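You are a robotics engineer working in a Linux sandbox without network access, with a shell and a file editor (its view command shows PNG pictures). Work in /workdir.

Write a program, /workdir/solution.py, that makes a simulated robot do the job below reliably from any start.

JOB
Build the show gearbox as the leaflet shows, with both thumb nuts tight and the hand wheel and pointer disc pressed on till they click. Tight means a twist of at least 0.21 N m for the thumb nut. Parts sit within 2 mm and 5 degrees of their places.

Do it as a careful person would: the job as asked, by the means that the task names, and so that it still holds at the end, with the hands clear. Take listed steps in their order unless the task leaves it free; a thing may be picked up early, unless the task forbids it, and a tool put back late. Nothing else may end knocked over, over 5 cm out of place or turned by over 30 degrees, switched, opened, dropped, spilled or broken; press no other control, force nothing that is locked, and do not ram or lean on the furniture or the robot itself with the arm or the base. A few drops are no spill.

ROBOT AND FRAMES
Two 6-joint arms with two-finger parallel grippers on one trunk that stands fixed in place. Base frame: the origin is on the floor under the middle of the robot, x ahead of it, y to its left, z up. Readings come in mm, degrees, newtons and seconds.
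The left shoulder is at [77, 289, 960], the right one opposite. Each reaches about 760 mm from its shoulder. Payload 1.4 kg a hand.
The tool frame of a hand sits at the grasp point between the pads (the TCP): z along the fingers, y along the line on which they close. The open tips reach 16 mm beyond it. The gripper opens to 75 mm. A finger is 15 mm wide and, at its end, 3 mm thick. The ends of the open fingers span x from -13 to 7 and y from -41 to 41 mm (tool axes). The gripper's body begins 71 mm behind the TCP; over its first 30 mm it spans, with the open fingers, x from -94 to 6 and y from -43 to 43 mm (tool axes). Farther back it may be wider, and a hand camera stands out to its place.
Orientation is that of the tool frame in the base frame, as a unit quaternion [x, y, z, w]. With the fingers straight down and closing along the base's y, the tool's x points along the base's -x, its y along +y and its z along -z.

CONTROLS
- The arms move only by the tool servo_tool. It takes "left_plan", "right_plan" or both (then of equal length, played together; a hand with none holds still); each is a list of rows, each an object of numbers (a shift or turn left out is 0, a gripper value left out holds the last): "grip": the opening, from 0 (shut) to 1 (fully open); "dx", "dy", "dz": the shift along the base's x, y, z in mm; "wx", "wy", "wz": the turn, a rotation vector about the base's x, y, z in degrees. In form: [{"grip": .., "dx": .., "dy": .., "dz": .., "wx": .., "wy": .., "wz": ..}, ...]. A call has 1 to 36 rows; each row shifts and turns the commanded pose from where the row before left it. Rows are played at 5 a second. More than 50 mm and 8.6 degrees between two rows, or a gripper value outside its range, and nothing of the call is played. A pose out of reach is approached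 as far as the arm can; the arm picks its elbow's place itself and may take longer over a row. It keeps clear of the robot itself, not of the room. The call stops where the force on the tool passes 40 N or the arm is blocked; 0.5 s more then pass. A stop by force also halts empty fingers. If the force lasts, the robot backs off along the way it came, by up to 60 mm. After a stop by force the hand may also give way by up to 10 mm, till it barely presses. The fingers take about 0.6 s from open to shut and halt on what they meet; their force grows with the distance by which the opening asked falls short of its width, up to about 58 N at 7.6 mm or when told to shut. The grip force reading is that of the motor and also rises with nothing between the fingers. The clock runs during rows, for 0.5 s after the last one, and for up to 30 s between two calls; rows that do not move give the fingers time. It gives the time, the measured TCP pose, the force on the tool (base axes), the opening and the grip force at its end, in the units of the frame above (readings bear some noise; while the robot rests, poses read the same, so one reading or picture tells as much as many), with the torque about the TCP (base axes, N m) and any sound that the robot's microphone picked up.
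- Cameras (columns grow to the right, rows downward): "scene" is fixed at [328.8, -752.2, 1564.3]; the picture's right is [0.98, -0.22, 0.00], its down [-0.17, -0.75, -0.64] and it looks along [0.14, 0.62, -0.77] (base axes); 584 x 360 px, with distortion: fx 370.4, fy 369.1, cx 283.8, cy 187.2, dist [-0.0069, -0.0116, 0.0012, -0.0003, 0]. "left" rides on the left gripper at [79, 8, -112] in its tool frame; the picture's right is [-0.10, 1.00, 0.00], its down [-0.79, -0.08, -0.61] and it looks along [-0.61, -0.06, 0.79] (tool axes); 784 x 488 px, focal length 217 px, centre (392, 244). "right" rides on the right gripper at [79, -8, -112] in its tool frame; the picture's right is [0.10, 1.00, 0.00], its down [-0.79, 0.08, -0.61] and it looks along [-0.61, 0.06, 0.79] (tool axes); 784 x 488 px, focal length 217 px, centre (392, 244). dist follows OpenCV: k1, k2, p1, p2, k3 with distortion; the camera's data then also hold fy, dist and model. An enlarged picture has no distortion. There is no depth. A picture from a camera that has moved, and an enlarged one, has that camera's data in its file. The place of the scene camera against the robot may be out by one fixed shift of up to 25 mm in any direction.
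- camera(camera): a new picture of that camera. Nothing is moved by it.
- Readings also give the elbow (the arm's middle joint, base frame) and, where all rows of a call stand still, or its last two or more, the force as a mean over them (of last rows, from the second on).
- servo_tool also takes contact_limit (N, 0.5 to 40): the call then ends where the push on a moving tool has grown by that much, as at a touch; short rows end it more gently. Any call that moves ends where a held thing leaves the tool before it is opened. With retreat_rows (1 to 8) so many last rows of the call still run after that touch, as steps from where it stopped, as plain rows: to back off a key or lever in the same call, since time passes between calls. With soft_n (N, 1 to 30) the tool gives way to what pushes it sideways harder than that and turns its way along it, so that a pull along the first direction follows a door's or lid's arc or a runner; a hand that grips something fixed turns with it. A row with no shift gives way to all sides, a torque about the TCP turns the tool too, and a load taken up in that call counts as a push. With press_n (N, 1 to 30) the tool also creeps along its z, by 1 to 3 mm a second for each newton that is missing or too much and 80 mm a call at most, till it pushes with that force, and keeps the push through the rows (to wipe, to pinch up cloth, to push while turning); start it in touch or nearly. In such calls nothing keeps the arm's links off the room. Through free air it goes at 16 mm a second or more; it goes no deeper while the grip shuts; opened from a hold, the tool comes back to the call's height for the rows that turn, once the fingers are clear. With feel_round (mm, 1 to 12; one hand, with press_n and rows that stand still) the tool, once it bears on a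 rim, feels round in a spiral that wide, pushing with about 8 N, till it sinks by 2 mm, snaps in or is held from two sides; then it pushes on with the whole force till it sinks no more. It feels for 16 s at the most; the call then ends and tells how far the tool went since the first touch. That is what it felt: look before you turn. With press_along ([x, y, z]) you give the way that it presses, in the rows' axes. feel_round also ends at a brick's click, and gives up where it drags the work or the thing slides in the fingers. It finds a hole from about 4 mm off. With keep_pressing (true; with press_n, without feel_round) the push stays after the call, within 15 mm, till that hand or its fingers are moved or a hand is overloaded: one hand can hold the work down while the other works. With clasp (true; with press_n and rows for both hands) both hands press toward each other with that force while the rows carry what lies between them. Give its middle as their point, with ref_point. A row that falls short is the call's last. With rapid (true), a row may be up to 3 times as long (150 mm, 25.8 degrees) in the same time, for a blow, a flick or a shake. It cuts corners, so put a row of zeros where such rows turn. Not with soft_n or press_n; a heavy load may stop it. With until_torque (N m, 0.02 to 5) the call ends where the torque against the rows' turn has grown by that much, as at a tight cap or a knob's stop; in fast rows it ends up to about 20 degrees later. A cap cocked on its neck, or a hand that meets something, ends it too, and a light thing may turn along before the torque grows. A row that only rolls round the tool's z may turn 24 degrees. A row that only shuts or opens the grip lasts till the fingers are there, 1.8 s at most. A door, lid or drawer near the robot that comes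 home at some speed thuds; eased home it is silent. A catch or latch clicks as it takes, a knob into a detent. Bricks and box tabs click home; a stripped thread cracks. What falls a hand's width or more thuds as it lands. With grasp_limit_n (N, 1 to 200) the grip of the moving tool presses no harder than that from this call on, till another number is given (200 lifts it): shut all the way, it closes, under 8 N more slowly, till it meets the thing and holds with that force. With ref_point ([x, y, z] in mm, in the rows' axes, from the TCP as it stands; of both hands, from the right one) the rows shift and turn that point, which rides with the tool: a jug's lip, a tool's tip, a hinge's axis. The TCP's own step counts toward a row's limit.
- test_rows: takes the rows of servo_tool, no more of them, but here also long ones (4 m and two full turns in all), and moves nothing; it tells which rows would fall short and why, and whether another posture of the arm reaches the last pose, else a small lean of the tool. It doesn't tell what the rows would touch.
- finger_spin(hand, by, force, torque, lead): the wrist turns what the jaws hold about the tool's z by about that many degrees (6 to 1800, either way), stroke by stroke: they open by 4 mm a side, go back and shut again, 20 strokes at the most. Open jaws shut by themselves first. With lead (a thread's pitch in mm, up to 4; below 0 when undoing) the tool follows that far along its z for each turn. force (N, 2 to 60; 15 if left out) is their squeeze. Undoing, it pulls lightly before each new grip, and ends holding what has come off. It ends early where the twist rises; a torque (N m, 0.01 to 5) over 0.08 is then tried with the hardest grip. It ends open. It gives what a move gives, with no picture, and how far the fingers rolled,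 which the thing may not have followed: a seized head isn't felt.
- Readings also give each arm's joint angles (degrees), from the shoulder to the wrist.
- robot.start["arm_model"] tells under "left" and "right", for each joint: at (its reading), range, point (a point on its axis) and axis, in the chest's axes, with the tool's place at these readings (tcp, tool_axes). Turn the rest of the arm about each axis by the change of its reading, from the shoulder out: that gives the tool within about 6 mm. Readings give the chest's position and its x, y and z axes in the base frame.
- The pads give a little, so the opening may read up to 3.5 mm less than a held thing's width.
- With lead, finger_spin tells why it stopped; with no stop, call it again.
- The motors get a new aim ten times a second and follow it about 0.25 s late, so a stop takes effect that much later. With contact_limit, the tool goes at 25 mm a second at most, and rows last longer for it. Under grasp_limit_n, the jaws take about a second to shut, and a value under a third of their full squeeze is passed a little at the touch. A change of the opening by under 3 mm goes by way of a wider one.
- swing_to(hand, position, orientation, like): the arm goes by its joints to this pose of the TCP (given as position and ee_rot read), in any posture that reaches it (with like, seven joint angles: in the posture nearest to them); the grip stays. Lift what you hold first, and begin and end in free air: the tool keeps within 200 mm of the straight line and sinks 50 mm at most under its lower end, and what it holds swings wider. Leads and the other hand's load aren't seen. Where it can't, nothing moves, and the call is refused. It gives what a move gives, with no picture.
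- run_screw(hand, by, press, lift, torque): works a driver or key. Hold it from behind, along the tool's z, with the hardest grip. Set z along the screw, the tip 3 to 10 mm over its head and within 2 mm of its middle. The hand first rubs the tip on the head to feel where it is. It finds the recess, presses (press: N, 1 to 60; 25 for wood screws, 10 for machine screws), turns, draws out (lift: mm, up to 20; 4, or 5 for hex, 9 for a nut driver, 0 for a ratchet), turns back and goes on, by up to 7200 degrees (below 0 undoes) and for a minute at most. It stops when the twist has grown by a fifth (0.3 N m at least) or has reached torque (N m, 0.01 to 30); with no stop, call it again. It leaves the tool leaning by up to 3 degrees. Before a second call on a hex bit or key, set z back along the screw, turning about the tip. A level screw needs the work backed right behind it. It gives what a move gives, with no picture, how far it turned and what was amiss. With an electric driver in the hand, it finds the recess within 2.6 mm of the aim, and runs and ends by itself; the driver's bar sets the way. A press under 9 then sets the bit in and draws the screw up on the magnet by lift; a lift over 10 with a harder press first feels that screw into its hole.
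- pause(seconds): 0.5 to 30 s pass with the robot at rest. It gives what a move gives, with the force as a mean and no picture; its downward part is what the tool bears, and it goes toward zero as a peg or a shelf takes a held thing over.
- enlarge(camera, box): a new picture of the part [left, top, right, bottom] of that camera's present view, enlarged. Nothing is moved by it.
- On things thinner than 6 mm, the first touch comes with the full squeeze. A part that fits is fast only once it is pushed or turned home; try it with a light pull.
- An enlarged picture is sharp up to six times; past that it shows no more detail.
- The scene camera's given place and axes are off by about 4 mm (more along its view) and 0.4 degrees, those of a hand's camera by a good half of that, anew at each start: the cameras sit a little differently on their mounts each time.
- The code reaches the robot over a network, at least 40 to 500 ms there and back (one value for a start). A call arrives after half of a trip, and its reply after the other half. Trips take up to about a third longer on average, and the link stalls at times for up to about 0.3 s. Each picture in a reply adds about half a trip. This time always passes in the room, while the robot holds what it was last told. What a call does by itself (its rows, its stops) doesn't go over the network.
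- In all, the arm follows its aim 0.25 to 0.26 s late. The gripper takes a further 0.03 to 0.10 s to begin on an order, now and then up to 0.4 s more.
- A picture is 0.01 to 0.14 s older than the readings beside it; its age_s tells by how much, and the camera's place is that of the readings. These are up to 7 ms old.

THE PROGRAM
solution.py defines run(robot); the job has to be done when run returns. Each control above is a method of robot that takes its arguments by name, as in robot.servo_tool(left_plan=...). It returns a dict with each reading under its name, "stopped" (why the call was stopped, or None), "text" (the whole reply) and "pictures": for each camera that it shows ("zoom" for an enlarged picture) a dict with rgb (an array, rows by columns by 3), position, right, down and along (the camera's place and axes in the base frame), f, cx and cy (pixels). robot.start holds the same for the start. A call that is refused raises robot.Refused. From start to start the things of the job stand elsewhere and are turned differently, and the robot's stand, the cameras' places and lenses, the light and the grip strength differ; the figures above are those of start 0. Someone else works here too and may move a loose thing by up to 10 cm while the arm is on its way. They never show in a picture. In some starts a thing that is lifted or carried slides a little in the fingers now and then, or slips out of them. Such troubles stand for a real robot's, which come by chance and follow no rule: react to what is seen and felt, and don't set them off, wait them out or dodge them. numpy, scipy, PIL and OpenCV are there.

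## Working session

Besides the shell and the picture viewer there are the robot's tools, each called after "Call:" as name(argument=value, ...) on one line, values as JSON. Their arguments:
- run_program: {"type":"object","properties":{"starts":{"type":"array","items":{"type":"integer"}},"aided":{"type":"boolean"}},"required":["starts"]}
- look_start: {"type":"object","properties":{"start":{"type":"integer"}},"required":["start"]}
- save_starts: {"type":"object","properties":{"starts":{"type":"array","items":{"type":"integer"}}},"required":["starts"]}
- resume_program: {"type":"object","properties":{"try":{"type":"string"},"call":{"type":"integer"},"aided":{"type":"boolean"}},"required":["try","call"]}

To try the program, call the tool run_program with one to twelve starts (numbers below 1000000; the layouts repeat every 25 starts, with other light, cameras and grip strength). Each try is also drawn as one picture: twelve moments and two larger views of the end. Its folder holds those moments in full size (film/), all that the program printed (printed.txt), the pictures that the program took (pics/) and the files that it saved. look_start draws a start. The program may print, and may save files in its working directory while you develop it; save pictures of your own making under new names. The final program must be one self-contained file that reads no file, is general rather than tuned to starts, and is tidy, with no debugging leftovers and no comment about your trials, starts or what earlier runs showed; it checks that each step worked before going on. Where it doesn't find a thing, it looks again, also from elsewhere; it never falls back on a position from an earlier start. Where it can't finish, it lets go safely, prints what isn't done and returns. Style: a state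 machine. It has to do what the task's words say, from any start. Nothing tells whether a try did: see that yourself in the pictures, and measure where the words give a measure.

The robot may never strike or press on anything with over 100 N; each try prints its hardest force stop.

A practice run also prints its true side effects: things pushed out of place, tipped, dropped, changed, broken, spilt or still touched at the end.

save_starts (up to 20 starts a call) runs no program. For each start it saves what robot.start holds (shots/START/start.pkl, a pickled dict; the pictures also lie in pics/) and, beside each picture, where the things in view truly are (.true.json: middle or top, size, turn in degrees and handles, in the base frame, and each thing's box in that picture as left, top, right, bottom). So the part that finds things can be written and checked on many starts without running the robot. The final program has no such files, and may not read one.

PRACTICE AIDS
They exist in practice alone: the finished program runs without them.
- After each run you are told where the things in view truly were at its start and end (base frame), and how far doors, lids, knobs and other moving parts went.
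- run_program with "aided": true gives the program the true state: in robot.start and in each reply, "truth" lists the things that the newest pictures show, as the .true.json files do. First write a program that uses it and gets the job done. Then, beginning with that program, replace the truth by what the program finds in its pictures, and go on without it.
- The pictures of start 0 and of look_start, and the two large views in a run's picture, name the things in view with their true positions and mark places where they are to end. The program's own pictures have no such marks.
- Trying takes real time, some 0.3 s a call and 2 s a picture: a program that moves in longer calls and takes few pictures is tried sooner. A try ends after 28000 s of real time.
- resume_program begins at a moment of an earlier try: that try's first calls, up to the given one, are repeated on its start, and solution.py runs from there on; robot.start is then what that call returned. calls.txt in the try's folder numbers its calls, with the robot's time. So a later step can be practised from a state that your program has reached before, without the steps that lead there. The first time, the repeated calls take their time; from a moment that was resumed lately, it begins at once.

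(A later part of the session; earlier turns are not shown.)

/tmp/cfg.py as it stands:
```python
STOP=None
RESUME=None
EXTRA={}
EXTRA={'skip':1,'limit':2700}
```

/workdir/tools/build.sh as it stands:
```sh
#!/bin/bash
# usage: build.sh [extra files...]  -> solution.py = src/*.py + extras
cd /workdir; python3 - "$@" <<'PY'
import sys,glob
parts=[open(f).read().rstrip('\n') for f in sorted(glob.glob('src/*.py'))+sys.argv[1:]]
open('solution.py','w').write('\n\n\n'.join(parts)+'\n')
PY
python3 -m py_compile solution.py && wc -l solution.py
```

```bash
cd /workdir && ls && wc -l src/*.py && cat tools/mk.sh && cat /tmp/patch.py
```

```text
__pycache__
cache
pics
runs
shots
solution.py
src
start0
tools
view
  151 src/10_geometry.py
  238 src/20_arm.py
  142 src/30_calibrate.py
  117 src/40_shape.py
  111 src/45_catalogue.py
  156 src/50_fit.py
  231 src/55_find.py
  197 src/60_plan.py
  513 src/70_machine.py
    5 src/90_run.py
 1861 total
[ctx4] 8 parallel starts: 7 ended "simulator could not run" during picture processing (memory? unproven). full run ~75 min real (tighten 1100 s each). wheel: 'heard: snap' at press 10 N, seat 70. a nut got moved 60mm -> resurvey recovered.
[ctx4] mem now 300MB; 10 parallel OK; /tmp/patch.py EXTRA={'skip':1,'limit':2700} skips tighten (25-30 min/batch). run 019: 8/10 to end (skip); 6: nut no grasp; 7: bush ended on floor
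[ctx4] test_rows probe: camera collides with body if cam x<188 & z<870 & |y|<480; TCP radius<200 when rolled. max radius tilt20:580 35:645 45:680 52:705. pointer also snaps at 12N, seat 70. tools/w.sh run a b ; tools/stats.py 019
#!/bin/bash
# usage: mk.sh STOP [run step]  : dev build; prints the call number to resume from
cd /workdir; R=None; [ -n "$2" ] && R="'/workdir/runs/$2/ck$3.pkl'" && grep -m1 "=== step $3\$" runs/$2/notes.txt
printf "STOP=${1:-None}\nRESUME=$R\nEXTRA={}\n" > /tmp/cfg.py; [ -f /tmp/patch.py ] && cat /tmp/patch.py >> /tmp/cfg.py
tools/build.sh tools/devrun.py /tmp/cfg.py
EXTRA={'skip':1,'limit':2700}
```

```bash
cd /workdir && cat src/10_geometry.py src/20_arm.py src/30_calibrate.py
```

```text
"""Builds the show gearbox with two soft arms and their hand cameras.

The arms first survey the bench and calibrate themselves from the pictures. A state
machine then takes the leaflet's steps in order: look, grasp, carry, align, seat, check.
Lengths are in mm, angles in degrees unless noted, and poses are 4 x 4 matrices.
"""
import functools
import itertools
import re
from dataclasses import dataclass, replace

import cv2
import numpy as np
from scipy import ndimage
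from scipy.linalg import block_diag
from scipy.spatial import ConvexHull
from scipy.spatial.transform import Rotation

# ---------------------------------------------------------------- geometry

UP = np.array([0.0, 0.0, 1.0])
BENCH = 740.0


def pose(position=(0, 0, 0), rotation=np.eye(3)):
    out = np.eye(4)
    out[:3, :3] = rotation
    out[:3, 3] = position
    return out


def turn(vector):
    """Rotation matrix of a rotation vector in degrees."""
    return cv2.Rodrigues(np.radians(np.asarray(vector, float)))[0]


def turn_of(rotation):
    return Rotation.from_matrix(rotation[..., :3, :3]).as_rotvec(degrees=True)


def inverse(frame):
    return np.linalg.inv(frame)


def apply(frame, points):
    return np.asarray(points, float) @ frame[:3, :3].T + frame[:3, 3]


def shifted(frame, shift):
    return pose(frame[:3, 3] + shift, frame[:3, :3])


def nudged(frame, step):
    """The frame shifted by step[:3] and turned about its own origin by step[3:]."""
    return pose(frame[:3, 3] + step[:3], turn(step[3:]) @ frame[:3, :3])


def difference(goal, frame):
    """The step that nudges frame to goal."""
    return np.r_[goal[:3, 3] - frame[:3, 3], turn_of(goal[:3, :3] @ frame[:3, :3].T)]


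def turn_about(point, vector):
    rotation = turn(vector)
    return pose(point - rotation @ point, rotation)


def norm(vectors):
    return np.linalg.norm(vectors, axis=-1)


def unit(vectors):
    return vectors / np.maximum(norm(vectors), 1e-9)[..., None]


def skew(vectors):
    return np.cross(np.eye(3), vectors[..., None, :])


def wrap(angle, period=360.0):
    return (angle + period / 2) % period - period / 2


def heading(vector):
    return np.degrees(np.arctan2(vector[1], vector[0]))


def lean_of(frame):
    return np.degrees(np.arccos(np.clip(frame[2, 2], -1, 1)))


def turn_between(start, end):
    """The shortest rotation vector that takes one direction to another."""
    axis = np.cross(start, end)
    return unit(axis) * np.degrees(np.arctan2(norm(axis), start @ end))


def hand_rotation(yaw, tilt):
    """Fingers down, closing level, then tilted to point outward along the heading yaw."""
    return turn([0, 0, yaw]) @ turn([0, -tilt, 0]) @ np.diag([-1.0, 1.0, -1.0])


def hand_angles(tool):
    """The yaw and tilt of a hand whose fingers close about level."""
    return heading(tool[:3, 1]) - 90, np.degrees(np.arctan2(-tool[2, 0], -tool[2, 2]))


class View:
    """A picture with its pinhole model; frame is the camera's pose in the room."""

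    def __init__(self, picture):
        self.rgb = np.ascontiguousarray(picture["rgb"], np.uint8)
        axes = np.c_[picture["right"], picture["down"], picture["along"]]
        self.read = pose(picture["position"], Rotation.from_matrix(axes).as_matrix())
        self.frame = self.read
        self.focal = float(picture["f"])
        self.centre = np.array([picture["cx"], picture["cy"]]) - 0.5
        self.size = np.array(self.rgb.shape[1::-1])
        self.arm = self.joints = self.play = self.opening = self.read_mount = None
        self.cache = {}

    @property
    def eye(self):
        return self.frame[:3, 3]

    @property
    def tool(self):
        return self.frame @ inverse(self.arm.mount())

    def project(self, points):
        """Pixels and depths of room points."""
        local = (np.asarray(points, float) - self.eye) @ self.frame[:3, :3]
        depth = local[..., 2]
        return self.centre + self.focal * local[..., :2] / np.maximum(depth, 1)[..., None], depth

    def shows(self, pixels, depth, margin=1.0):
        return (depth > 15) & ((pixels >= margin) & (pixels <= self.size - 1 - margin)).all(-1)

    def rays(self, pixels):
        flat = (np.asarray(pixels, float) - self.centre) / self.focal
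        return np.concatenate([flat, np.ones(flat.shape[:-1] + (1,))], -1) @ self.frame[:3, :3].T


def sample(image, pixels):
    """Bilinear values of an image at an array of pixel positions of any shape."""
    count, width = pixels.size // 2, 1024
    grid = np.zeros((-(-max(count, 1) // width) * width, 2), np.float32)
    grid[:count] = np.clip(pixels.reshape(-1, 2), -10, 10000)
    values = cv2.remap(image, grid.reshape(-1, width, 2), None, cv2.INTER_LINEAR,
                       borderMode=cv2.BORDER_REPLICATE)
    return values.reshape((-1,) + image.shape[2:])[:count].reshape(pixels.shape[:-1] + image.shape[2:])
# ---------------------------------------------------------------- the arms

FULL_OPENING = 75.0
STILL = np.zeros(6)
PAD, WRIST = np.array([-1.0, 0.0, 7.0]), np.array([-44.0, 0.0, -200.0])
LINK_MASSES = np.array([0.0, 1.3, 1.0, 0.45, 0.4, 0.7])
JOINT_PLAY = np.array([0.10, 0.02, 0.02, 0.0, 0.07, 0.03])
JOINT_LAG = np.array([0.10, 0.32, 0.20, 0.18, 0.14, 0.14])  # by which friction keeps a joint behind its command
# What calibration finds for an arm: joint offsets, sag of joints 2 to 5 in degrees per N m,
# shift and turn of the arm's foot, and turn of the camera on its mount.
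ERROR_MEAN = np.r_[np.zeros(6), 0.045, 0.015, 0.34, 0.48, np.zeros(9)]
ERROR_SPREAD = np.r_[1.5, 1.0, 1.0, 3.0, 3.0, 3.0, 0.02, 0.02, 0.12, 0.12,
                     10.0, 10.0, 10.0, 0.7, 0.7, 0.01, 0.2, 0.2, 0.2]


class Arm:
    """One arm: its kinematics, its calibrated errors and its moves in true room coordinates."""

    def __init__(self, robot, side):
        self.robot, self.side = robot, side
        self.outward = 1.0 if side == "left" else -1.0
        start = robot.start
        model = start["arm_model"][side]
        chest = pose(start["chest position"], np.array(start["chest axes"]).T)
        self.used = [k for k, axis in enumerate(model["axis"]) if any(axis)]
        self.axes = unit(np.array(model["axis"])[self.used] @ chest[:3, :3].T)
        self.points = apply(chest, np.array(model["point"])[self.used])
        self.zero = np.array(model["at"])[self.used]
        self.limits = np.array(model["range"])[self.used]
        tool_axes = Rotation.from_matrix(np.array(model["tool_axes"]).T).as_matrix()
        self.zero_tool = chest @ pose(model["tcp"], tool_axes)
        self.foot = self.points[0]
        self.lens = View(start["pictures"][side])
        self.read_mount = inverse(self.zero_tool) @ self.lens.read
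        self.mount_shift = np.zeros(3)
        self.errors = ERROR_MEAN.copy()
        self.joints, self.clicked, self.barred = self.zero, False, []
        self.play, self.lag, self.lead, self.strain = np.zeros((4, 6))
        self.update(start)

    # Kinematics.

    def chain(self, joints):
        """Tool pose, joint axes and points on them for these joint angles."""
        frame, axes, points = np.eye(4), np.empty((6, 3)), np.empty((6, 3))
        for k in range(6):
            axes[k], points[k] = frame[:3, :3] @ self.axes[k], apply(frame, self.points[k])
            frame = frame @ turn_about(self.points[k], self.axes[k] * (joints[k] - self.zero[k]))
        return frame @ self.zero_tool, axes, points

    def jacobian(self, joints, point=None):
        """Step of a point that rides on the tool, per degree of each joint."""
        tool, axes, points = self.chain(joints)
        point = tool[:3, 3] if point is None else point
        return np.c_[np.radians(np.cross(axes, point - points)), axes].T

    def solve(self, tool):
        """Joint angles for a tool pose, elbow up, or None if the links are too short."""
        joints = np.array([heading(apply(tool, WRIST) - self.foot) * self.axes[0, 2], 35, 80, 50, 90, 0])
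        for _ in range(25):
            miss = difference(tool, self.chain(joints)[0])
            if np.abs(miss).max() < 0.01:
                return joints
            step = np.linalg.lstsq(self.jacobian(joints), miss, rcond=1e-4)[0]
            joints = joints + step * min(1.0, 35 / np.abs(step).max())
            joints[2] = max(joints[2], 16.0)
        return None

    def may_reach(self, tool):
        """A quick test of a pose: not too far, the camera clear of the robot's body, and not failed before."""
        wrist, tip, camera = apply(tool, [WRIST, PAD, self.read_mount[:3, 3]]) - self.foot
        by_trunk = camera[0] < 145 and camera[1] * self.outward < 210 and camera[2] < -30
        by_shoulder = norm(tip[:2]) < 210 and abs(wrap(heading(camera) - heading(tip))) > 15
        return (norm(wrist[:2]) < 590 and not by_trunk and not by_shoulder
                and all(norm(difference(tool, other)) > 5 for other in self.barred))

    def yaw_at(self, tool):
        """The hand's heading, counted so that the wrist can turn straight from one value to another."""
        ahead = heading(tool[:3, 3] - self.foot)
        return ahead + wrap(hand_angles(tool)[0] - ahead)

    def slack(self, tool):
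        """Degrees that the tightest joint has to spare at this true tool pose; below 0: out of reach."""
        joints = self.solve(inverse(self.foot_error(self.errors)) @ tool)
        if joints is None:
            return -90.0
        joints = joints - self.errors[:6]
        return min(np.min(joints - self.limits[:, 0]), np.min(self.limits[:, 1] - joints), (joints[2] - 20) / 2)

    def within_reach(self, tool):
        """The pose, shifted level toward the middle of the arm's range as far as it has to be."""
        offset = (tool[:3, 3] - self.foot) * [1, 1, 0]
        poses = (shifted(tool, share * (360 * unit(offset) - offset)) for share in np.linspace(0, 1, 21))
        return next((each for each in poses if self.slack(each) > 0.5), tool)

    # Readings against truth.

    def foot_error(self, errors):
        return shifted(turn_about(self.foot, errors[13:16]), errors[10:13])

    def correction(self, joints, play, errors):
        """The motion that takes a pose as it is read to where it truly is."""
        tool, axes, points = self.chain(joints)
        middles = np.r_[(points[:4] + points[1:5]) / 2, [points[5], apply(tool, [-35, 0, -90])]]
        weights = LINK_MASSES[:, None] * -9.81e-3 * UP
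        loads = [np.cross(middles[k:] - points[k], weights[k:]).sum(0) @ axes[k] for k in range(1, 5)]
        bent = joints + play + errors[:6] + np.r_[0, errors[6:10] * loads, 0]
        return self.foot_error(errors) @ self.chain(bent)[0] @ inverse(tool)

    def mount(self, errors=None):
        errors = self.errors if errors is None else errors
        return turn_about(PAD, errors[16:19]) @ shifted(self.read_mount, self.mount_shift)

    def camera_frame(self, view, errors):
        tool = view.read @ inverse(self.read_mount)
        return self.correction(view.joints, view.play, errors) @ tool @ self.mount(errors)

    def as_read(self, tool):
        """The readings of pose and joints at which the tool truly has this pose."""
        read = inverse(self.correction(self.joints, 0, self.errors)) @ tool
        if norm(difference(read, self.read)) < 15:
            joints = self.joints + np.linalg.solve(self.jacobian(self.joints), difference(read, self.read))
            return inverse(self.correction(joints, self.play, self.errors)) @ tool, joints
        joints = self.solve(inverse(self.foot_error(self.errors)) @ tool)
        joints = self.joints if joints is None else joints - self.errors[:6]
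        return inverse(self.correction(joints, 0, self.errors)) @ tool, joints

    @property
    def tool(self):
        return self.correction(self.joints, self.play, self.errors) @ self.read

    def update(self, reply):
        def reading(name):
            return np.array(reply[f"{self.side}_{name}"], float)

        joints = reading("joint angles")[self.used]
        self.play = np.clip(self.play - (joints - self.joints), -JOINT_PLAY, JOINT_PLAY)
        self.joints = joints
        self.read = pose(reading("position"), Rotation.from_quat(reading("ee_rot")).as_matrix())
        self.force = reading("mean force" if f"{self.side}_mean force" in reply else "contact_force")
        self.twist, self.opening = float(reading("torque")[2]), float(reading("opening"))
        self.clicked |= bool(re.search("heard:.*(snap|click)", reply["text"]))
        self.reply = reply  # dev
        return reply

    # Moves and pictures.

    def play_rows(self, steps, opening=None, **options):
        """Plays steps of the commanded pose; False if they were cut short."""
        rows = [dict(zip(("dx", "dy", "dz", "wx", "wy", "wz"), map(float, step))) for step in steps]
        if opening is not None:
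            rows[0]["grip"] = float(np.clip(opening / FULL_OPENING, 0, 1))
        aim = functools.reduce(nudged, steps, nudged(self.read, self.strain))
        for first in range(0, len(rows), 36):
            reply = self.update(self.robot.servo_tool(**{f"{self.side}_plan": rows[first:first + 36]}, **options))
            if reply["stopped"] or "out of reach" in reply["text"]:
                self.lag, self.lead, self.strain = np.zeros((3, 6))
                return False
        self.strain = difference(aim, self.read)
        return True

    def move(self, *tools, stride=40.0, swing=8.0, settle=0, **options):
        """Goes through true tool poses in straight lines, leading each joint by its lag."""
        steps, at, self.strain = [], self.read, self.strain + self.lead
        for tool in tools:
            goal, joints = self.as_read(tool)
            slope, step = self.jacobian(joints), difference(goal, at)
            self.lag = np.clip(self.lag + 2 * np.linalg.solve(slope, step), -JOINT_LAG, JOINT_LAG)
            step, self.lead, at = step + slope @ self.lag - self.lead, slope @ self.lag, goal
            count = int(max(norm(step[:3]) / stride, norm(step[3:]) / swing)) + 1
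            steps += [step / count] * count
        self.strain = self.strain - self.lead
        return self.play_rows(steps + [STILL] * settle, **options)

    def rise(self, height, **options):
        return self.move(self.within_reach(shifted(self.tool, height * UP)), **options)

    def steer(self, goal, drop):
        """Goes down by a step and takes off most of the miss from the line above a tool pose."""
        step = 0.7 * difference(goal, self.tool)
        step[2] = -drop
        return self.move(nudged(self.tool, step), stride=5, swing=4)

    @property
    def bearing(self):
        """Whether the tool has come down on something since its strain was last set to zero."""
        return self.strain[2] < (-7 if self.force[2] > 3 else -13)

    def home_in(self, goal, point, tolerance):
        """Comes down onto a tool pose in shrinking steps, till a point of the tool is at its place."""
        self.strain = STILL
        for _ in range(9):
            miss = apply(self.tool, point) - apply(goal, point)
            note("   home", miss, difference(goal, self.tool)[3:], self.force)  # dev
            if norm(miss[:2]) < tolerance and abs(miss[2]) < 1.5 or self.bearing:
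                break
            if not self.steer(goal, miss[2] if miss[2] < 7 else 0.8 * miss[2] - 3):
                break
        return norm(apply(goal, point) - apply(self.tool, point)) < 3

    def relax(self):
        """Takes back what the command has gained on the tool, and any push that is left."""
        for _ in range(5):
            count = int(norm(self.strain) / 8) + 1
            self.play_rows([-self.strain / count] * count)
            if self.force[2] < 3.5:
                break
            self.strain = np.r_[-1.5 * self.force[2] * UP, 0, 0, 0]
        self.strain = STILL

    def press(self, force, rows, **options):
        """Pushes straight down for some rows; the robot takes the push off afterwards."""
        self.play_rows([STILL] * rows, press_n=force, press_along=[0, 0, -1], **options)
        self.strain = STILL

    def grip(self, opening):
        self.play_rows([STILL], opening)

    def look(self, points=None, zoom=6.0):
        """A picture from the hand camera: the whole view, or enlarged round some room points."""
        if points is None:
            picture = self.robot.camera(camera=self.side)["pictures"][self.side]
        else:
            self.lens.frame = self.tool @ self.mount()
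            picture = self.robot.enlarge(camera=self.side, box=box_round(self.lens, points, zoom))["pictures"]["zoom"]
        view = View(picture)
        view.arm, view.joints, view.play, view.opening = self, self.joints, self.play, self.opening
        view.frame, view.read_mount = self.camera_frame(view, self.errors), inverse(self.read) @ view.read
        return view


def box_round(view, points, zoom):
    """The box of a view, of the view's own shape, that holds these points."""
    pixels = np.clip(view.project(points)[0], 0, view.size)
    low, high = pixels.min(0), pixels.max(0)
    size = view.size * np.clip(((high - low) / view.size).max(), 1 / zoom, 1)
    corner = np.clip((low + high - size) / 2, 0, view.size - size)
    return [int(round(value)) for value in np.r_[corner, corner + size]]
# ---------------------------------------------------------------- self-calibration

HAND_OUTLINE = np.array([[x, side * y, z] for side in (-1, 1) for x, y, z in
                         ((12, 46, 22), (14, 72, -62), (14, 60, -100), (-5, 40, -135))], float)


def hand_mask(view):
    """True where a whole hand-camera picture may show the hand itself."""
    mask = np.zeros(view.rgb.shape[:2], np.uint8)
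    pixels = view.project(apply(view.tool, HAND_OUTLINE))[0]
    cv2.fillConvexPoly(mask, cv2.convexHull(pixels.astype(np.int32)), 1)
    return mask > 0


def feature_tracks(views):
    """Spots seen in several views, as arrays of view index, track index and ideal image point."""
    sift = cv2.SIFT_create(1800, contrastThreshold=0.02, enable_precise_upscale=True)
    spots, codes = [], []
    for view in views:
        grey = cv2.cvtColor(smoothed(view), cv2.COLOR_RGB2GRAY).astype(np.uint8)
        found, code = sift.detectAndCompute(grey, (~hand_mask(view)).astype(np.uint8))
        spots.append((np.array([key.pt for key in found]) - view.centre) / view.focal)
        codes.append(np.sqrt(code / code.sum(1, keepdims=True)))
    parent = {}

    def root(node):
        while parent.setdefault(node, node) != node:
            parent[node] = parent[parent[node]]
            node = parent[node]
        return node

    for a, b in itertools.combinations(range(len(views)), 2):
        if views[a].frame[:3, 2] @ views[b].frame[:3, 2] < 0.4:
            continue
        gap = 1 - codes[a] @ codes[b].T
        own = np.arange(len(gap))
        best, least, mutual = gap.argmin(1), gap.min(1), gap.argmin(0)
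        gap[own, best] = 1
        good = own[(mutual[best] == own) & (least < 0.6 * gap.min(1))]
        if len(good) < 14:
            continue
        agree = cv2.findEssentialMat(spots[a][good], spots[b][best[good]], np.eye(3), cv2.RANSAC, 0.999,
                                     0.7 / views[a].focal)[1]
        if agree is not None and agree.sum() >= max(12, 0.4 * len(good)):
            for k in good[agree.ravel() > 0]:
                parent[root((a, k))] = root((b, best[k]))
    tracks = {}
    for node in list(parent):
        tracks.setdefault(root(node), []).append(node)
    tracks = [track for track in tracks.values() if len(track) == len({view for view, _ in track})]
    return (np.array([view for track in tracks for view, _ in track], int),
            np.array([k for k, track in enumerate(tracks) for _ in track], int),
            np.array([spots[view][k] for track in tracks for view, k in track]))


def pose_doubt(view):
    """Covariance of a hand camera's pose about the calibrated model: mostly play in the joints."""
    by_joint = view.arm.jacobian(view.joints, view.read[:3, 3]) * (0.015 + 0.6 * JOINT_PLAY)
    return by_joint @ by_joint.T + np.diag([0.15] * 3 + [0.02] * 3) ** 2


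def summed(index, values, count):
    out = np.zeros((count,) + values.shape[1:])
    np.add.at(out, index, values)
    return out


def spot_equations(views, tracks, spots, scale):
    """Normal equations for the views' poses with the spots eliminated, and how to update the spots."""
    in_view, in_track, seen = tracks
    frames = np.array([view.frame for view in views])[in_view]
    arm = spots[in_track] - frames[:, :3, 3]
    local = np.einsum("nji,nj->ni", frames[:, :3, :3], arm)
    depth, focal = np.maximum(local[:, 2:], 20), views[0].focal
    miss = focal * (local[:, :2] / depth - seen)
    weight = (local[:, 2] > 20) / (scale ** 2 + norm(miss) ** 2)
    slope = np.concatenate([np.tile(np.eye(2), (len(seen), 1, 1)), -(local[:, :2] / depth)[..., None]], 2)
    by_spot = (focal / depth)[..., None] * slope @ frames[:, :3, :3].transpose(0, 2, 1)
    by_view = np.concatenate([-by_spot, np.radians(by_spot @ skew(arm))], 2)
    spot_t, view_t = (weight[:, None, None] * part.transpose(0, 2, 1) for part in (by_spot, by_view))
    damping = np.eye(3) / (0.2 * norm(spots - views[0].eye) + 50)[:, None, None] ** 2
    spot_inverse = np.linalg.inv(summed(in_track, spot_t @ by_spot, len(spots)) + damping)
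    spot_pull = summed(in_track, (spot_t @ miss[..., None])[..., 0], len(spots))
    mixed = np.zeros((len(views), 6, len(spots), 3))
    mixed[in_view, :, in_track] = view_t @ by_spot
    mixed = mixed.reshape(-1, len(spots), 3)
    reduced = np.einsum("amj,mjk->amk", mixed, spot_inverse).reshape(len(mixed), -1)
    mixed = mixed.reshape(len(mixed), -1)
    matrix = -reduced @ mixed.T
    for k, block in enumerate(summed(in_view, view_t @ by_view, len(views))):
        matrix[6 * k:6 * k + 6, 6 * k:6 * k + 6] += block
    pull = summed(in_view, (view_t @ miss[..., None])[..., 0], len(views)).ravel() - reduced @ spot_pull.ravel()

    def moved_spots(view_steps):
        return spots - np.einsum("mij,mj->mi", spot_inverse, spot_pull + (view_steps @ mixed).reshape(-1, 3))

    return matrix, pull, moved_spots


def triangulate(views, tracks):
    in_view, in_track, seen = tracks
    frames = np.array([view.frame for view in views])[in_view]
    rays = unit(np.einsum("nij,nj->ni", frames[:, :3, :3], np.c_[seen, np.ones(len(seen))]))
    across = np.eye(3) - 0.9999 * rays[:, :, None] * rays[:, None, :]
    count = in_track.max() + 1
    pull = summed(in_track, across @ (frames[:, :3, 3] + 800 * rays)[..., None], count)
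    return np.linalg.solve(summed(in_track, across, count), pull)[..., 0]


def adjust(arms, views, view_matrix, view_pull):
    """One Gauss-Newton step for the views' poses and the arms' errors; gives the views' steps."""
    poses, each = 6 * len(views), len(ERROR_MEAN)
    matrix = block_diag(view_matrix, np.diag(np.tile(ERROR_SPREAD, len(arms)) ** -2))
    pull = np.concatenate([view_pull] + [(arm.errors - ERROR_MEAN) / ERROR_SPREAD ** 2 for arm in arms])
    for k, view in enumerate(views):
        arm = view.arm
        model = arm.camera_frame(view, arm.errors)
        by_error = [difference(model, arm.camera_frame(view, arm.errors + 0.01 * step)) * 100 for step in np.eye(each)]
        slope = np.r_[np.eye(6), by_error]
        index = np.r_[6 * k + np.arange(6), poses + each * arms.index(arm) + np.arange(each)]
        weighted = slope @ np.linalg.inv(pose_doubt(view))
        matrix[np.ix_(index, index)] += weighted @ slope.T
        pull[index] += weighted @ difference(view.frame, model)
    step = -np.linalg.solve(matrix, pull)
    for view, part in zip(views, step[:poses].reshape(-1, 6)):
        view.frame = nudged(view.frame, part)
    for arm, part in zip(arms, step[poses:].reshape(-1, each)):
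        arm.errors = arm.errors + part
    return step[:poses]


def calibrate_by_spots(arms, views):
    """Bundle adjustment that finds the arms' errors roughly; False if the pictures share too few spots."""
    tracks = feature_tracks(views)
    if len(tracks[0]) < 300:
        return False
    for scale in (20, 8, 3, 1, 0.5):
        spots = triangulate(views, tracks)
        for _ in range(4):
            matrix, pull, moved_spots = spot_equations(views, tracks, spots, scale)
            spots = moved_spots(adjust(arms, views, matrix, pull))
    return True
```

```bash
cd /workdir && cat src/40_shape.py src/45_catalogue.py src/50_fit.py
```

```text
# ---------------------------------------------------------------- shapes


class Shape:
    """A union of convex solids, each given by its corners.

    Its upward faces may bear marks (loops of points) and bores (x, radius, z, bevel).
    """

    def __init__(self, solids, bores=(), marks=(), spacing=1.0):
        hulls = [ConvexHull(corners) for corners in solids]
        self.planes = [np.unique(hull.equations.round(4), axis=0) for hull in hulls]
        self.solids, self.corners = solids, np.concatenate(solids)
        self.ball, *self.balls = [(corners.mean(0), norm(corners - corners.mean(0)).max())
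                                  for corners in (self.corners, *solids)]
        self.height, self.radius = self.corners[:, 2].max(), norm(self.corners[:, :2]).max()
        self.middle = UP * self.height / 2
        edges = [edge + (k,) for k, hull in enumerate(hulls) for edge in self.edges_of(hull)]
        edges += [edge + (-1,) for bore in bores for edge in self.rims_of(*bore)]
        edges += [(a, b, UP, UP, True, -1) for loop in marks for a, b in zip(loop, np.roll(loop, 1, 0))]
        starts, ends, first, second, sharp, owner = map(np.array, zip(*edges))
        counts = np.maximum(np.round(norm(ends - starts) / spacing), 1).astype(int)
        edge = np.repeat(np.arange(len(edges)), counts)
        along = np.concatenate([(np.arange(count) + 0.5) / count for count in counts])
        points = starts[edge] + along[:, None] * (ends - starts)[edge]
        bare = np.ones(len(points), bool)
        for k, planes in enumerate(self.planes):
            bare &= np.isin(owner[edge], (k, -1)) | ((points @ planes[:, :3].T + planes[:, 3]).max(1) > 0.02)
        edge, self.points = edge[bare], points[bare]
        self.tangents, self.lengths = unit(ends - starts)[edge], (norm(ends - starts) / counts)[edge]
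        self.faces, self.sharp, self.sunk = np.stack([first[edge], second[edge]]), sharp[edge], owner[edge] < 0

    @staticmethod
    def edges_of(hull):
        normals = hull.equations[:, :3]
        for face, (corners, neighbours) in enumerate(zip(hull.simplices, hull.neighbors)):
            for k, other in enumerate(neighbours):
                bend = normals[face] @ normals[other]
                if face < other and bend < 0.9999:
                    yield *hull.points[corners[[k - 1, k - 2]]], normals[face], normals[other], bend < 0.3

    @staticmethod
    def rims_of(x, radius, z, bevel):
        inner, outer = ring(radius, z - bevel, x, count=32), ring(radius + bevel, z, x, count=32)
        for k in range(32):
            wall = unit([x, 0, z - bevel] - (inner[k] + inner[k - 1]) / 2)
            slope = unit(wall + UP) if bevel else UP
            yield inner[k], inner[k - 1], slope, wall, True
            if bevel:
                yield outer[k], outer[k - 1], UP, slope, True

    def distance(self, points):
        """A lower bound of the points' distances from the shape; below 0 inside it."""
        return np.min([(points @ planes[:, :3].T + planes[:, 3]).max(-1) for planes in self.planes], 0)

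    def hides(self, points, eye, margin):
        """Which points the shape, grown by the margin, hides from the eye."""
        hidden, rays = np.zeros(len(points), bool), eye - points
        directions = unit(rays)

        def passes(middle, reach):
            offset = eye - middle
            return offset @ offset - (directions @ offset) ** 2 < (reach + abs(margin)) ** 2

        for planes, ball in zip(self.planes, self.balls) if passes(*self.ball).any() else ():
            near = ~hidden & passes(*ball)
            if near.any():
                outside = points[near] @ planes[:, :3].T + planes[:, 3] - margin
                rate = rays[near] @ planes[:, :3].T + 1e-9
                crossing = -outside / rate
                hidden[near] = (np.where(rate < 0, crossing, 0).max(1, initial=0)
                                < np.where(rate > 0, crossing, 1).min(1, initial=1))
        return hidden

    def contour(self, eye):
        """Indices of the edge points that show from the eye, given in the shape's own frame."""
        front = ((eye - self.points) * self.faces).sum(-1) > 0
        index = np.flatnonzero((front[0] != front[1]) | (front[0] & self.sharp))
        return index[~self.hides(self.points[index] + 1.5 * self.sunk[index, None] * UP, eye, -0.03)]


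def ring(radius, z, x=0.0, y=0.0, count=None):
    angles = np.linspace(0, 2 * np.pi, count or int(24 + 1.5 * radius), endpoint=False)
    return np.c_[x + radius * np.cos(angles), y + radius * np.sin(angles), np.full(len(angles), z)]


def drum(radius, low, high, bevel=0.0, x=0.0):
    levels = [(radius - bevel, low), (radius, low + bevel), (radius, high - bevel), (radius - bevel, high)]
    return np.concatenate([ring(r, z, x, count=int(24 + 1.5 * radius)) for r, z in levels[::1 if bevel else 3]])


def block(xs, ys, zs):
    return np.array(list(itertools.product(xs, ys, zs)), float)


def knurled(radius, low, high):
    return np.concatenate([ring(radius + out, z, count=48) for out, z in
                           ((0, low), (0.7, low + 0.6), (0.7, high - 0.6), (0, high))])


def gear(teeth, low, high):
    """The root disc and the bevelled teeth of a module 2.5 gear, with a tooth along x."""
    pitch = 1.25 * teeth
    flank = ((pitch - 3.5, 2.2), (pitch, 1.78), (pitch + 2.2, 0.7))
    tooth = np.array([(r, side * half * narrow, z) for r, half in flank for side in (-1, 1)
                      for narrow, z in ((0.3, low), (1, low + 0.9), (1, high - 0.9), (0.3, high))])
    return [drum(pitch - 3.1, low, high)] + [tooth @ turn([0, 0, 360 * k / teeth]) for k in range(teeth)]


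def skin(corners, spacing):
    """Points spread over the surface of a convex solid."""
    hull, points = ConvexHull(corners), []
    for a, b, c in hull.points[hull.simplices]:
        count = int(max(norm(b - a), norm(c - a), norm(c - b)) / spacing * 1.5) + 1
        points += [a + (i * (b - a) + j * (c - a)) / count for i in range(count + 1) for j in range(count + 1 - i)]
    points = np.r_[hull.points, points]
    return points[np.unique(np.round(points / spacing), axis=0, return_index=True)[1]]
# ---------------------------------------------------------------- the hand and the kit

# Cross-sections of a finger: z and the range of x in the tool frame, and the range outward from its pad.
FINGER_SECTIONS = ((13.7, (-4.7, 6.3), (0, 2.5)), (-12, (-30.7, 6.8), (0.2, 7)), (-20, (-39, 6.8), (0.6, 10.3)),
                   (-49, (-72, 6.8), (2, 22)), (-69, (-95, 6.8), (2, 22)))


def finger(side, offset=0.0, pieces=4):
    sections = [block(xs, side * (offset + np.array(ys)), [z]) for z, xs, ys in FINGER_SECTIONS]
    return [np.concatenate(sections[k:k + 2]) for k in range(pieces)]


FINGERS = {side: Shape(finger(side), spacing=5) for side in (-1, 1)}
PALM = Shape([block((-94, 7), (-45, 45), (-100, -69)), drum(38, -230, -100, x=-44)], spacing=12)


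def hand_bodies(tool, opening):
    return [(PALM, tool)] + [(shape, tool @ pose([0, side * opening / 2, 0])) for side, shape in FINGERS.items()]


@dataclass(eq=False)
class Kind:
    """A kind of part, standing on the origin of its frame."""
    name: str
    colour: str
    shape: Shape
    width: float = 0.0   # across the grip
    tips: float = 0.0    # height down to which the fingertips reach
    spins: tuple = ()    # (step, count) of the turns that tell how it is turned; none if it is round
    leans: tuple = ()    # leans of its axis at which it rests when it has fallen over
    raised: float = 0.0  # height of the stand on which it is laid out

    def skin(self):
        return skin(self.shape.corners, 5)

    def resting(self, lean):
        """Its pose when it rests at this lean on the plane z = 0, with its middle over the origin."""
        rotation = turn([0, lean, 0])
        return pose(-np.r_[(rotation @ self.shape.middle)[:2], (self.shape.corners @ rotation[2]).min()], rotation)


def tube(radius, height):
    return Shape([drum(radius, 0, height, 0.5)], [(0, 4.3, height, 0.9)])


def sleeved_gear(teeth, height):
    return Shape(gear(teeth, 0, 11.5) + [drum(8, 1, height, 1.0)], [(0, 4.15, height, 0)])


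DECK, STUD, SHAFTS = 16.0, 108.0, (-60.0, -20.0, 20.0, 60.0)
SMALL_TOOTH, BIG_TOOTH = (360 / 66, 6), (360 / 126, 6)
DOUBLE_GEAR = Shape(gear(21, 0, 11.3) + gear(11, 11.3, 24), [(0, 4.15, 24, 0)])

BASE = Kind("base", "grey", Shape(
    [block((-125, 125), (-45, 45), (0, DECK))] + [np.r_[drum(4, 1, 71, x=x), ring(2.6, 73, x)] for x in (-STUD, STUD)],
    [(x, 4.1, DECK, 1.0) for x in SHAFTS], [ring(6.5, DECK, x, -36) for x in SHAFTS], 2), spins=((180, 2),))
HOLDER = Kind("shaft holder", "grey", Shape([block((-75, 75), (-20, 20), (0, 22))], spacing=2))
FULL_HOLDER = Kind("holder with the shafts", "grey", Shape(
    [HOLDER.shape.corners] + [drum(4, 5, 63, 0.9, x) for x in SHAFTS], spacing=2))
SHAFT = Kind("shaft", "grey", Shape([drum(4, 0, 58, 0.9)]), 8, 38, leans=(90,), raised=5)
SHORT = Kind("short spacer", "red", tube(8, 12.5), 16, 1.5, leans=(90,))
LONG = Kind("long spacer", "red", tube(8, 25), 16, 8, leans=(90,))
PINION = Kind("input pinion", "grey", sleeved_gear(11, 64), 16, 42, (SMALL_TOOTH,), (99,))
BLUE = Kind("blue double gear", "blue", DOUBLE_GEAR, 31, 13, (BIG_TOOTH, (360 / 21, 21)), (134, 180))
YELLOW = Kind("yellow double gear", "yellow", DOUBLE_GEAR, 31, 13, (BIG_TOOTH, (360 / 21, 21)), (134, 180))
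OUTPUT = Kind("output gear", "grey", sleeved_gear(21, 39), 16, 21, (BIG_TOOTH,), (127,))
PILLAR = Kind("pillar", "grey", tube(10, 38), 20, 20, leans=(90,))
BRIDGE = Kind("bridge plate", "grey", Shape(
    [block((-122, 122), (-18, 18), (0, 6))],
    [(side * x, radius, 6, 0.8) for side in (-1, 1) for x, radius in ((20, 4.5), (60, 11), (STUD, 4.5))],
    spacing=2), 36, -6, raised=12)
BUSH = Kind("bush", "brass", Shape([drum(14, 5.5, 13.5), drum(10.8, 0, 7, 0.8)], [(0, 8.3, 13.5, 0)]),
            28, 6.5, leans=(90, 180))
NUT = Kind("thumb nut", "grey", Shape([knurled(13.1, 4.5, 14.8), drum(9, 0, 4.5)], [(0, 4.3, 14.8, 0)],
                                      [ring(13.1, 14.8)]), 28, 3, leans=(90, 180))
WHEEL = Kind("hand wheel", "green", Shape([knurled(25.2, 10, 20), drum(12, 0, 10), drum(5, 17, 40, 1.0, 17)], [],
                                          [ring(25.2, 20)]), 52, 5, ((15, 24),))
POINTER = Kind("pointer disc", "orange", Shape([drum(21, 10, 19.5, 1.0), drum(12, 0, 10)]), 42, 5, leans=(49, 180))
REST = Kind("bridge rest", "grey", Shape([block((x - 5, x + 5), (-25, 25), (0, 12)) for x in (-85, 85)]
                                         + [block((-80, 80), (-5, 5), (0, 3))], spacing=5))
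REVERSIBLE = (SHAFT, SHORT, LONG, PILLAR)
DRIVEN_BY = {BLUE: PINION, YELLOW: BLUE, OUTPUT: YELLOW}


@dataclass(frozen=True)
class Step:
    """What is done with a part, and its place in the frame of the base."""
    action: str
    kind: Kind
    x: float
    seat: float   # height of its foot when it is home
    entry: float  # height of its foot when it first meets its hole or pin


S1, S2, S3, S4 = SHAFTS
SHAFT_FOOT, THREAD_TOP, STUD_TOP, THREAD_PITCH = 5.0, 67.3, 73.0, 1.25
SHAFT_TOP, BRIDGE_TOP, SLEEVE_TOP = SHAFT_FOOT + 58, DECK + 44, DECK + 64
STEPS = (
    *(Step("fit", SHAFT, x, SHAFT_FOOT, DECK) for x in SHAFTS),
    Step("fit", SHORT, S3, DECK, SHAFT_TOP), Step("fit", LONG, S4, DECK, SHAFT_TOP),
    Step("fit", PINION, S1, DECK, SHAFT_TOP), Step("fit", BLUE, S2, DECK, SHAFT_TOP),
    Step("fit", YELLOW, S3, DECK + 12.5, SHAFT_TOP),
    Step("fit", SHORT, S2, DECK + 24, SHAFT_TOP), Step("fit", OUTPUT, S4, DECK + 25, SHAFT_TOP),
    *(Step("fit", PILLAR, x, DECK, STUD_TOP) for x in (-STUD, STUD)),
    Step("fit", BRIDGE, 0.0, DECK + 38, STUD_TOP),
    *(Step("fit", BUSH, x, BRIDGE_TOP - 5.5, SLEEVE_TOP) for x in (S1, S4)),
    *(Step(action, NUT, x, seat, STUD_TOP) for x in (-STUD, STUD)
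      for action, seat in (("fit", THREAD_TOP), ("tighten", BRIDGE_TOP))),
    *(Step("press on", kind, x, SLEEVE_TOP - 10, SLEEVE_TOP) for kind, x in ((WHEEL, S1), (POINTER, S4))),
)
# ---------------------------------------------------------------- fitting shapes to pictures


class Contour:
    """The edges of a shape that one view should show, other bodies being in the way."""

    def __init__(self, view, shape, frame, others=(), most=500):
        self.view, self.shape = view, shape
        index = shape.contour(apply(inverse(frame), view.eye))
        index = index[view.shows(*view.project(apply(frame, shape.points[index])), margin=3)]
        length = np.cumsum(shape.lengths[index])
        index = index[np.diff(length // max(0.6, length.max(initial=0) / most), prepend=-1) > 0]
        for other, place in others:
            own = inverse(place)
            index = index[~other.hides(apply(own @ frame, shape.points[index]), apply(own, view.eye), 0.8)]
        self.index, self.points, self.tangents = index, shape.points[index], shape.tangents[index]
        depth = view.project(apply(frame, self.points))[1]
        self.scale = view.focal / np.median(depth) if len(index) else 1.0

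    def drawn(self, frame):
        """Pixels of the edge points and the edges' normals there."""
        pixels = self.view.project(apply(frame, self.points))[0]
        along = unit(self.view.project(apply(frame, self.points + 0.1 * self.tangents))[0] - pixels)
        return pixels, along[:, ::-1] * [1, -1]

    def scores(self, frame, shifts, blur):
        """How well the picture's edges agree with the contour, for each shift of the shape."""
        points, wanted = apply(frame, self.points), np.float32(doubled(self.drawn(frame)[1])).ravel()
        field = edge_field(self.view, max(0.7, round(2 * blur * self.scale) / 2))
        seen = np.concatenate([sample(field, self.view.project(points + some[:, None])[0])
                               for some in np.array_split(shifts, len(shifts) // 100 + 1)])
        return (seen.reshape(len(shifts), -1) @ wanted - 128 * wanted.sum()) / (127 * len(points))

    def offsets(self, frame, reach):
        """Pixels along each normal to the likeliest edge within reach, and that edge's weight."""
        pixels, normals = self.drawn(frame)
        span = max(reach * self.scale, 1.5)
        steps = np.arange(-np.ceil(span) - 1.5, np.ceil(span) + 1.6, 0.5)
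        line = pixels[:, None] + steps[:, None] * normals[:, None]
        along = (normals[:, ::-1] * [1, -1])[:, None] * np.clip(0.3 * self.scale, 0.4, 2.0)
        colours = sum(sample(smoothed(self.view), line + side * along) for side in (-1, 0, 1)) / 3
        strength = norm(colours[:, 2:] - colours[:, :-2])
        before, here, after = strength[:, :-2], strength[:, 1:-1], strength[:, 2:]
        merit = ((here > before) & (here >= after)) * here * np.exp(-(steps[2:-2] / span) ** 2)
        best = np.arange(len(pixels)), merit.argmax(1)
        peak = 0.25 * (after[best] - before[best]) / np.maximum(2 * here[best] - before[best] - after[best], 1e-3)
        weight = (merit[best] > 0) * here[best] ** 3 / (here[best] ** 3 + 5.0 ** 3)
        return steps[2:-2][best[1]] + np.clip(peak, -0.5, 0.5), weight

    def slopes(self, frame, pivot):
        """Pixels along each normal per mm and degree that the shape moves about the pivot."""
        pixels, normals = self.drawn(frame)
        points = apply(frame, self.points)
        moves = [np.eye(3)[k] for k in range(3)] + [np.radians(np.cross(axis, points - pivot)) for axis in np.eye(3)]
        return np.stack([((self.view.project(points + 0.1 * move)[0] - pixels) * normals).sum(1) * 10
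                         for move in moves], 1)

    def equations(self, frame, reach):
        """Robust normal equations for the step that takes the shape onto the picture's edges."""
        slopes, (offsets, strength) = self.slopes(frame, frame[:3, 3]), self.offsets(frame, reach)
        noise = np.hypot(0.45, 0.1 * self.scale)
        weight = strength / (1 + (offsets / max(0.6 * reach * self.scale, 1.5 * noise)) ** 2) ** 2 / (3 * noise) ** 2
        return (slopes.T * weight) @ slopes, slopes.T @ (weight * offsets)


def doubled(normals):
    return np.stack([normals[..., 0] ** 2 - normals[..., 1] ** 2, 2 * normals[..., 0] * normals[..., 1]], -1)


@functools.lru_cache(8)
def smoothed(view):
    return cv2.GaussianBlur(view.rgb.astype(np.float32), (0, 0), 0.7)


def edge_field(view, blur):
    """Per pixel, the edge normal with its angle doubled, as bytes about 128: long on an edge, else short."""
    if blur not in view.cache:
        soft = cv2.GaussianBlur(view.rgb.astype(np.float32), (0, 0), blur)
        across, down = (cv2.Sobel(soft, -1, 1 - k, k, scale=1 / 8) for k in (0, 1))
        xx, yy, xy = (np.einsum("ijc,ijc->ij", a, b) for a, b in ((across, across), (down, down), (across, down)))
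        field = np.dstack([xx - yy, 2 * xy]) / (xx + yy + np.float32(12 / np.hypot(blur, 1)) ** 2)[..., None]
        view.cache[blur] = np.uint8(128.5 + 127 * field)
    return view.cache[blur]


@dataclass
class Fit:
    frame: np.ndarray
    support: float = 0.0


def grid(*axes):
    """All sums of multiples of some steps; each axis is (step vector, count to either side)."""
    lines = [np.arange(-count, count + 1)[:, None] * np.asarray(step, float) for step, count in axes]
    return np.array([sum(parts) for parts in itertools.product(*lines)])


def box_grid(step, across, height):
    return grid(*((step * axis, int(np.ceil(reach / step))) for axis, reach in zip(np.eye(3), (across, across, height))))


def search(shape, frames, views, shifts, others=lambda view: (), blur=0.4):
    """The best of some poses, each tried at all the shifts."""
    best = Fit(frames[0], -1.0)
    for frame in frames:
        contours = [Contour(view, shape, frame, others(view), most=250) for view in views]
        weights = [len(contour.index) * min(contour.scale, 2.0) for contour in contours]
        if sum(weights) > 10:
            scores = sum(weight * contour.scores(frame, shifts, blur)
                         for contour, weight in zip(contours, weights) if weight) / sum(weights)
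            if scores.max() > best.support:
                best = Fit(shifted(frame, shifts[scores.argmax()]), float(scores.max()))
    return best


def view_doubt(view, shape, frame):
    """Covariance of a shift that one view alone may ask for; it tells distance only by the shape's size."""
    ray = apply(frame, shape.middle) - view.eye
    return np.eye(3) * (0.001 * norm(ray)) ** 2 + np.outer(ray, ray) * (0.25 / shape.ball[1]) ** 2


def refine(shape, frame, views, doubt, others=lambda view: (), expected=None, pivot=(0, 0, 0),
           reaches=(1.2, 0.7, 0.4), discord=1.0):
    """Robust least-squares fit of a shape's edges to the views.

    doubt is the covariance, about the expected pose, of the pivot's place and of the turn round it;
    discord scales how far the views may disagree.
    """
    centred, slips, support = pose(pivot), np.zeros((len(views), 3)), 0.0
    expected = (frame if expected is None else expected) @ centred
    prior = np.linalg.inv(block_diag(doubt, *(discord ** 2 * view_doubt(view, shape, frame) for view in views)))
    for reach in reaches:
        rows = []
        for view, slip, own in zip(views, slips, np.eye(len(views))):
            place = shifted(frame, slip)
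            contour = Contour(view, shape, place, others(view))
            if len(contour.index) > 8:
                slopes = contour.slopes(place, apply(place, pivot))
                rows.append((np.c_[slopes, np.kron(own, slopes[:, :3])], *contour.offsets(place, reach),
                             np.full(len(slopes), contour.scale)))
        if not rows:
            return Fit(frame)
        slopes, offsets, strength, scale = map(np.concatenate, zip(*rows))
        noise, step = np.hypot(0.45, 0.1 * scale), np.zeros(len(prior))
        pull = prior @ np.r_[difference(expected, frame @ centred), -slips.ravel()]
        for tolerance in (reach * scale, 0.5 * reach * scale, 0.25 * reach * scale, 0, 0):
            agreement = 1 / (1 + ((offsets - slopes @ step) / (1.5 * np.maximum(tolerance, noise))) ** 2) ** 2
            weighted = slopes.T * (strength * agreement / (2 * noise) ** 2)
            step = np.linalg.solve(prior + weighted @ slopes, pull + weighted @ offsets)
        support = np.average(strength * (np.abs(offsets - slopes @ step) < 2 * noise), weights=np.minimum(scale, 2))
        frame, slips = nudged(frame @ centred, step[:6]) @ inverse(centred), slips + step[6:].reshape(-1, 3)
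    return Fit(frame, float(support))


def spread(across, height, lean, spin):
    return np.diag(np.array([across, across, height, lean, lean, spin], float) ** 2)
```

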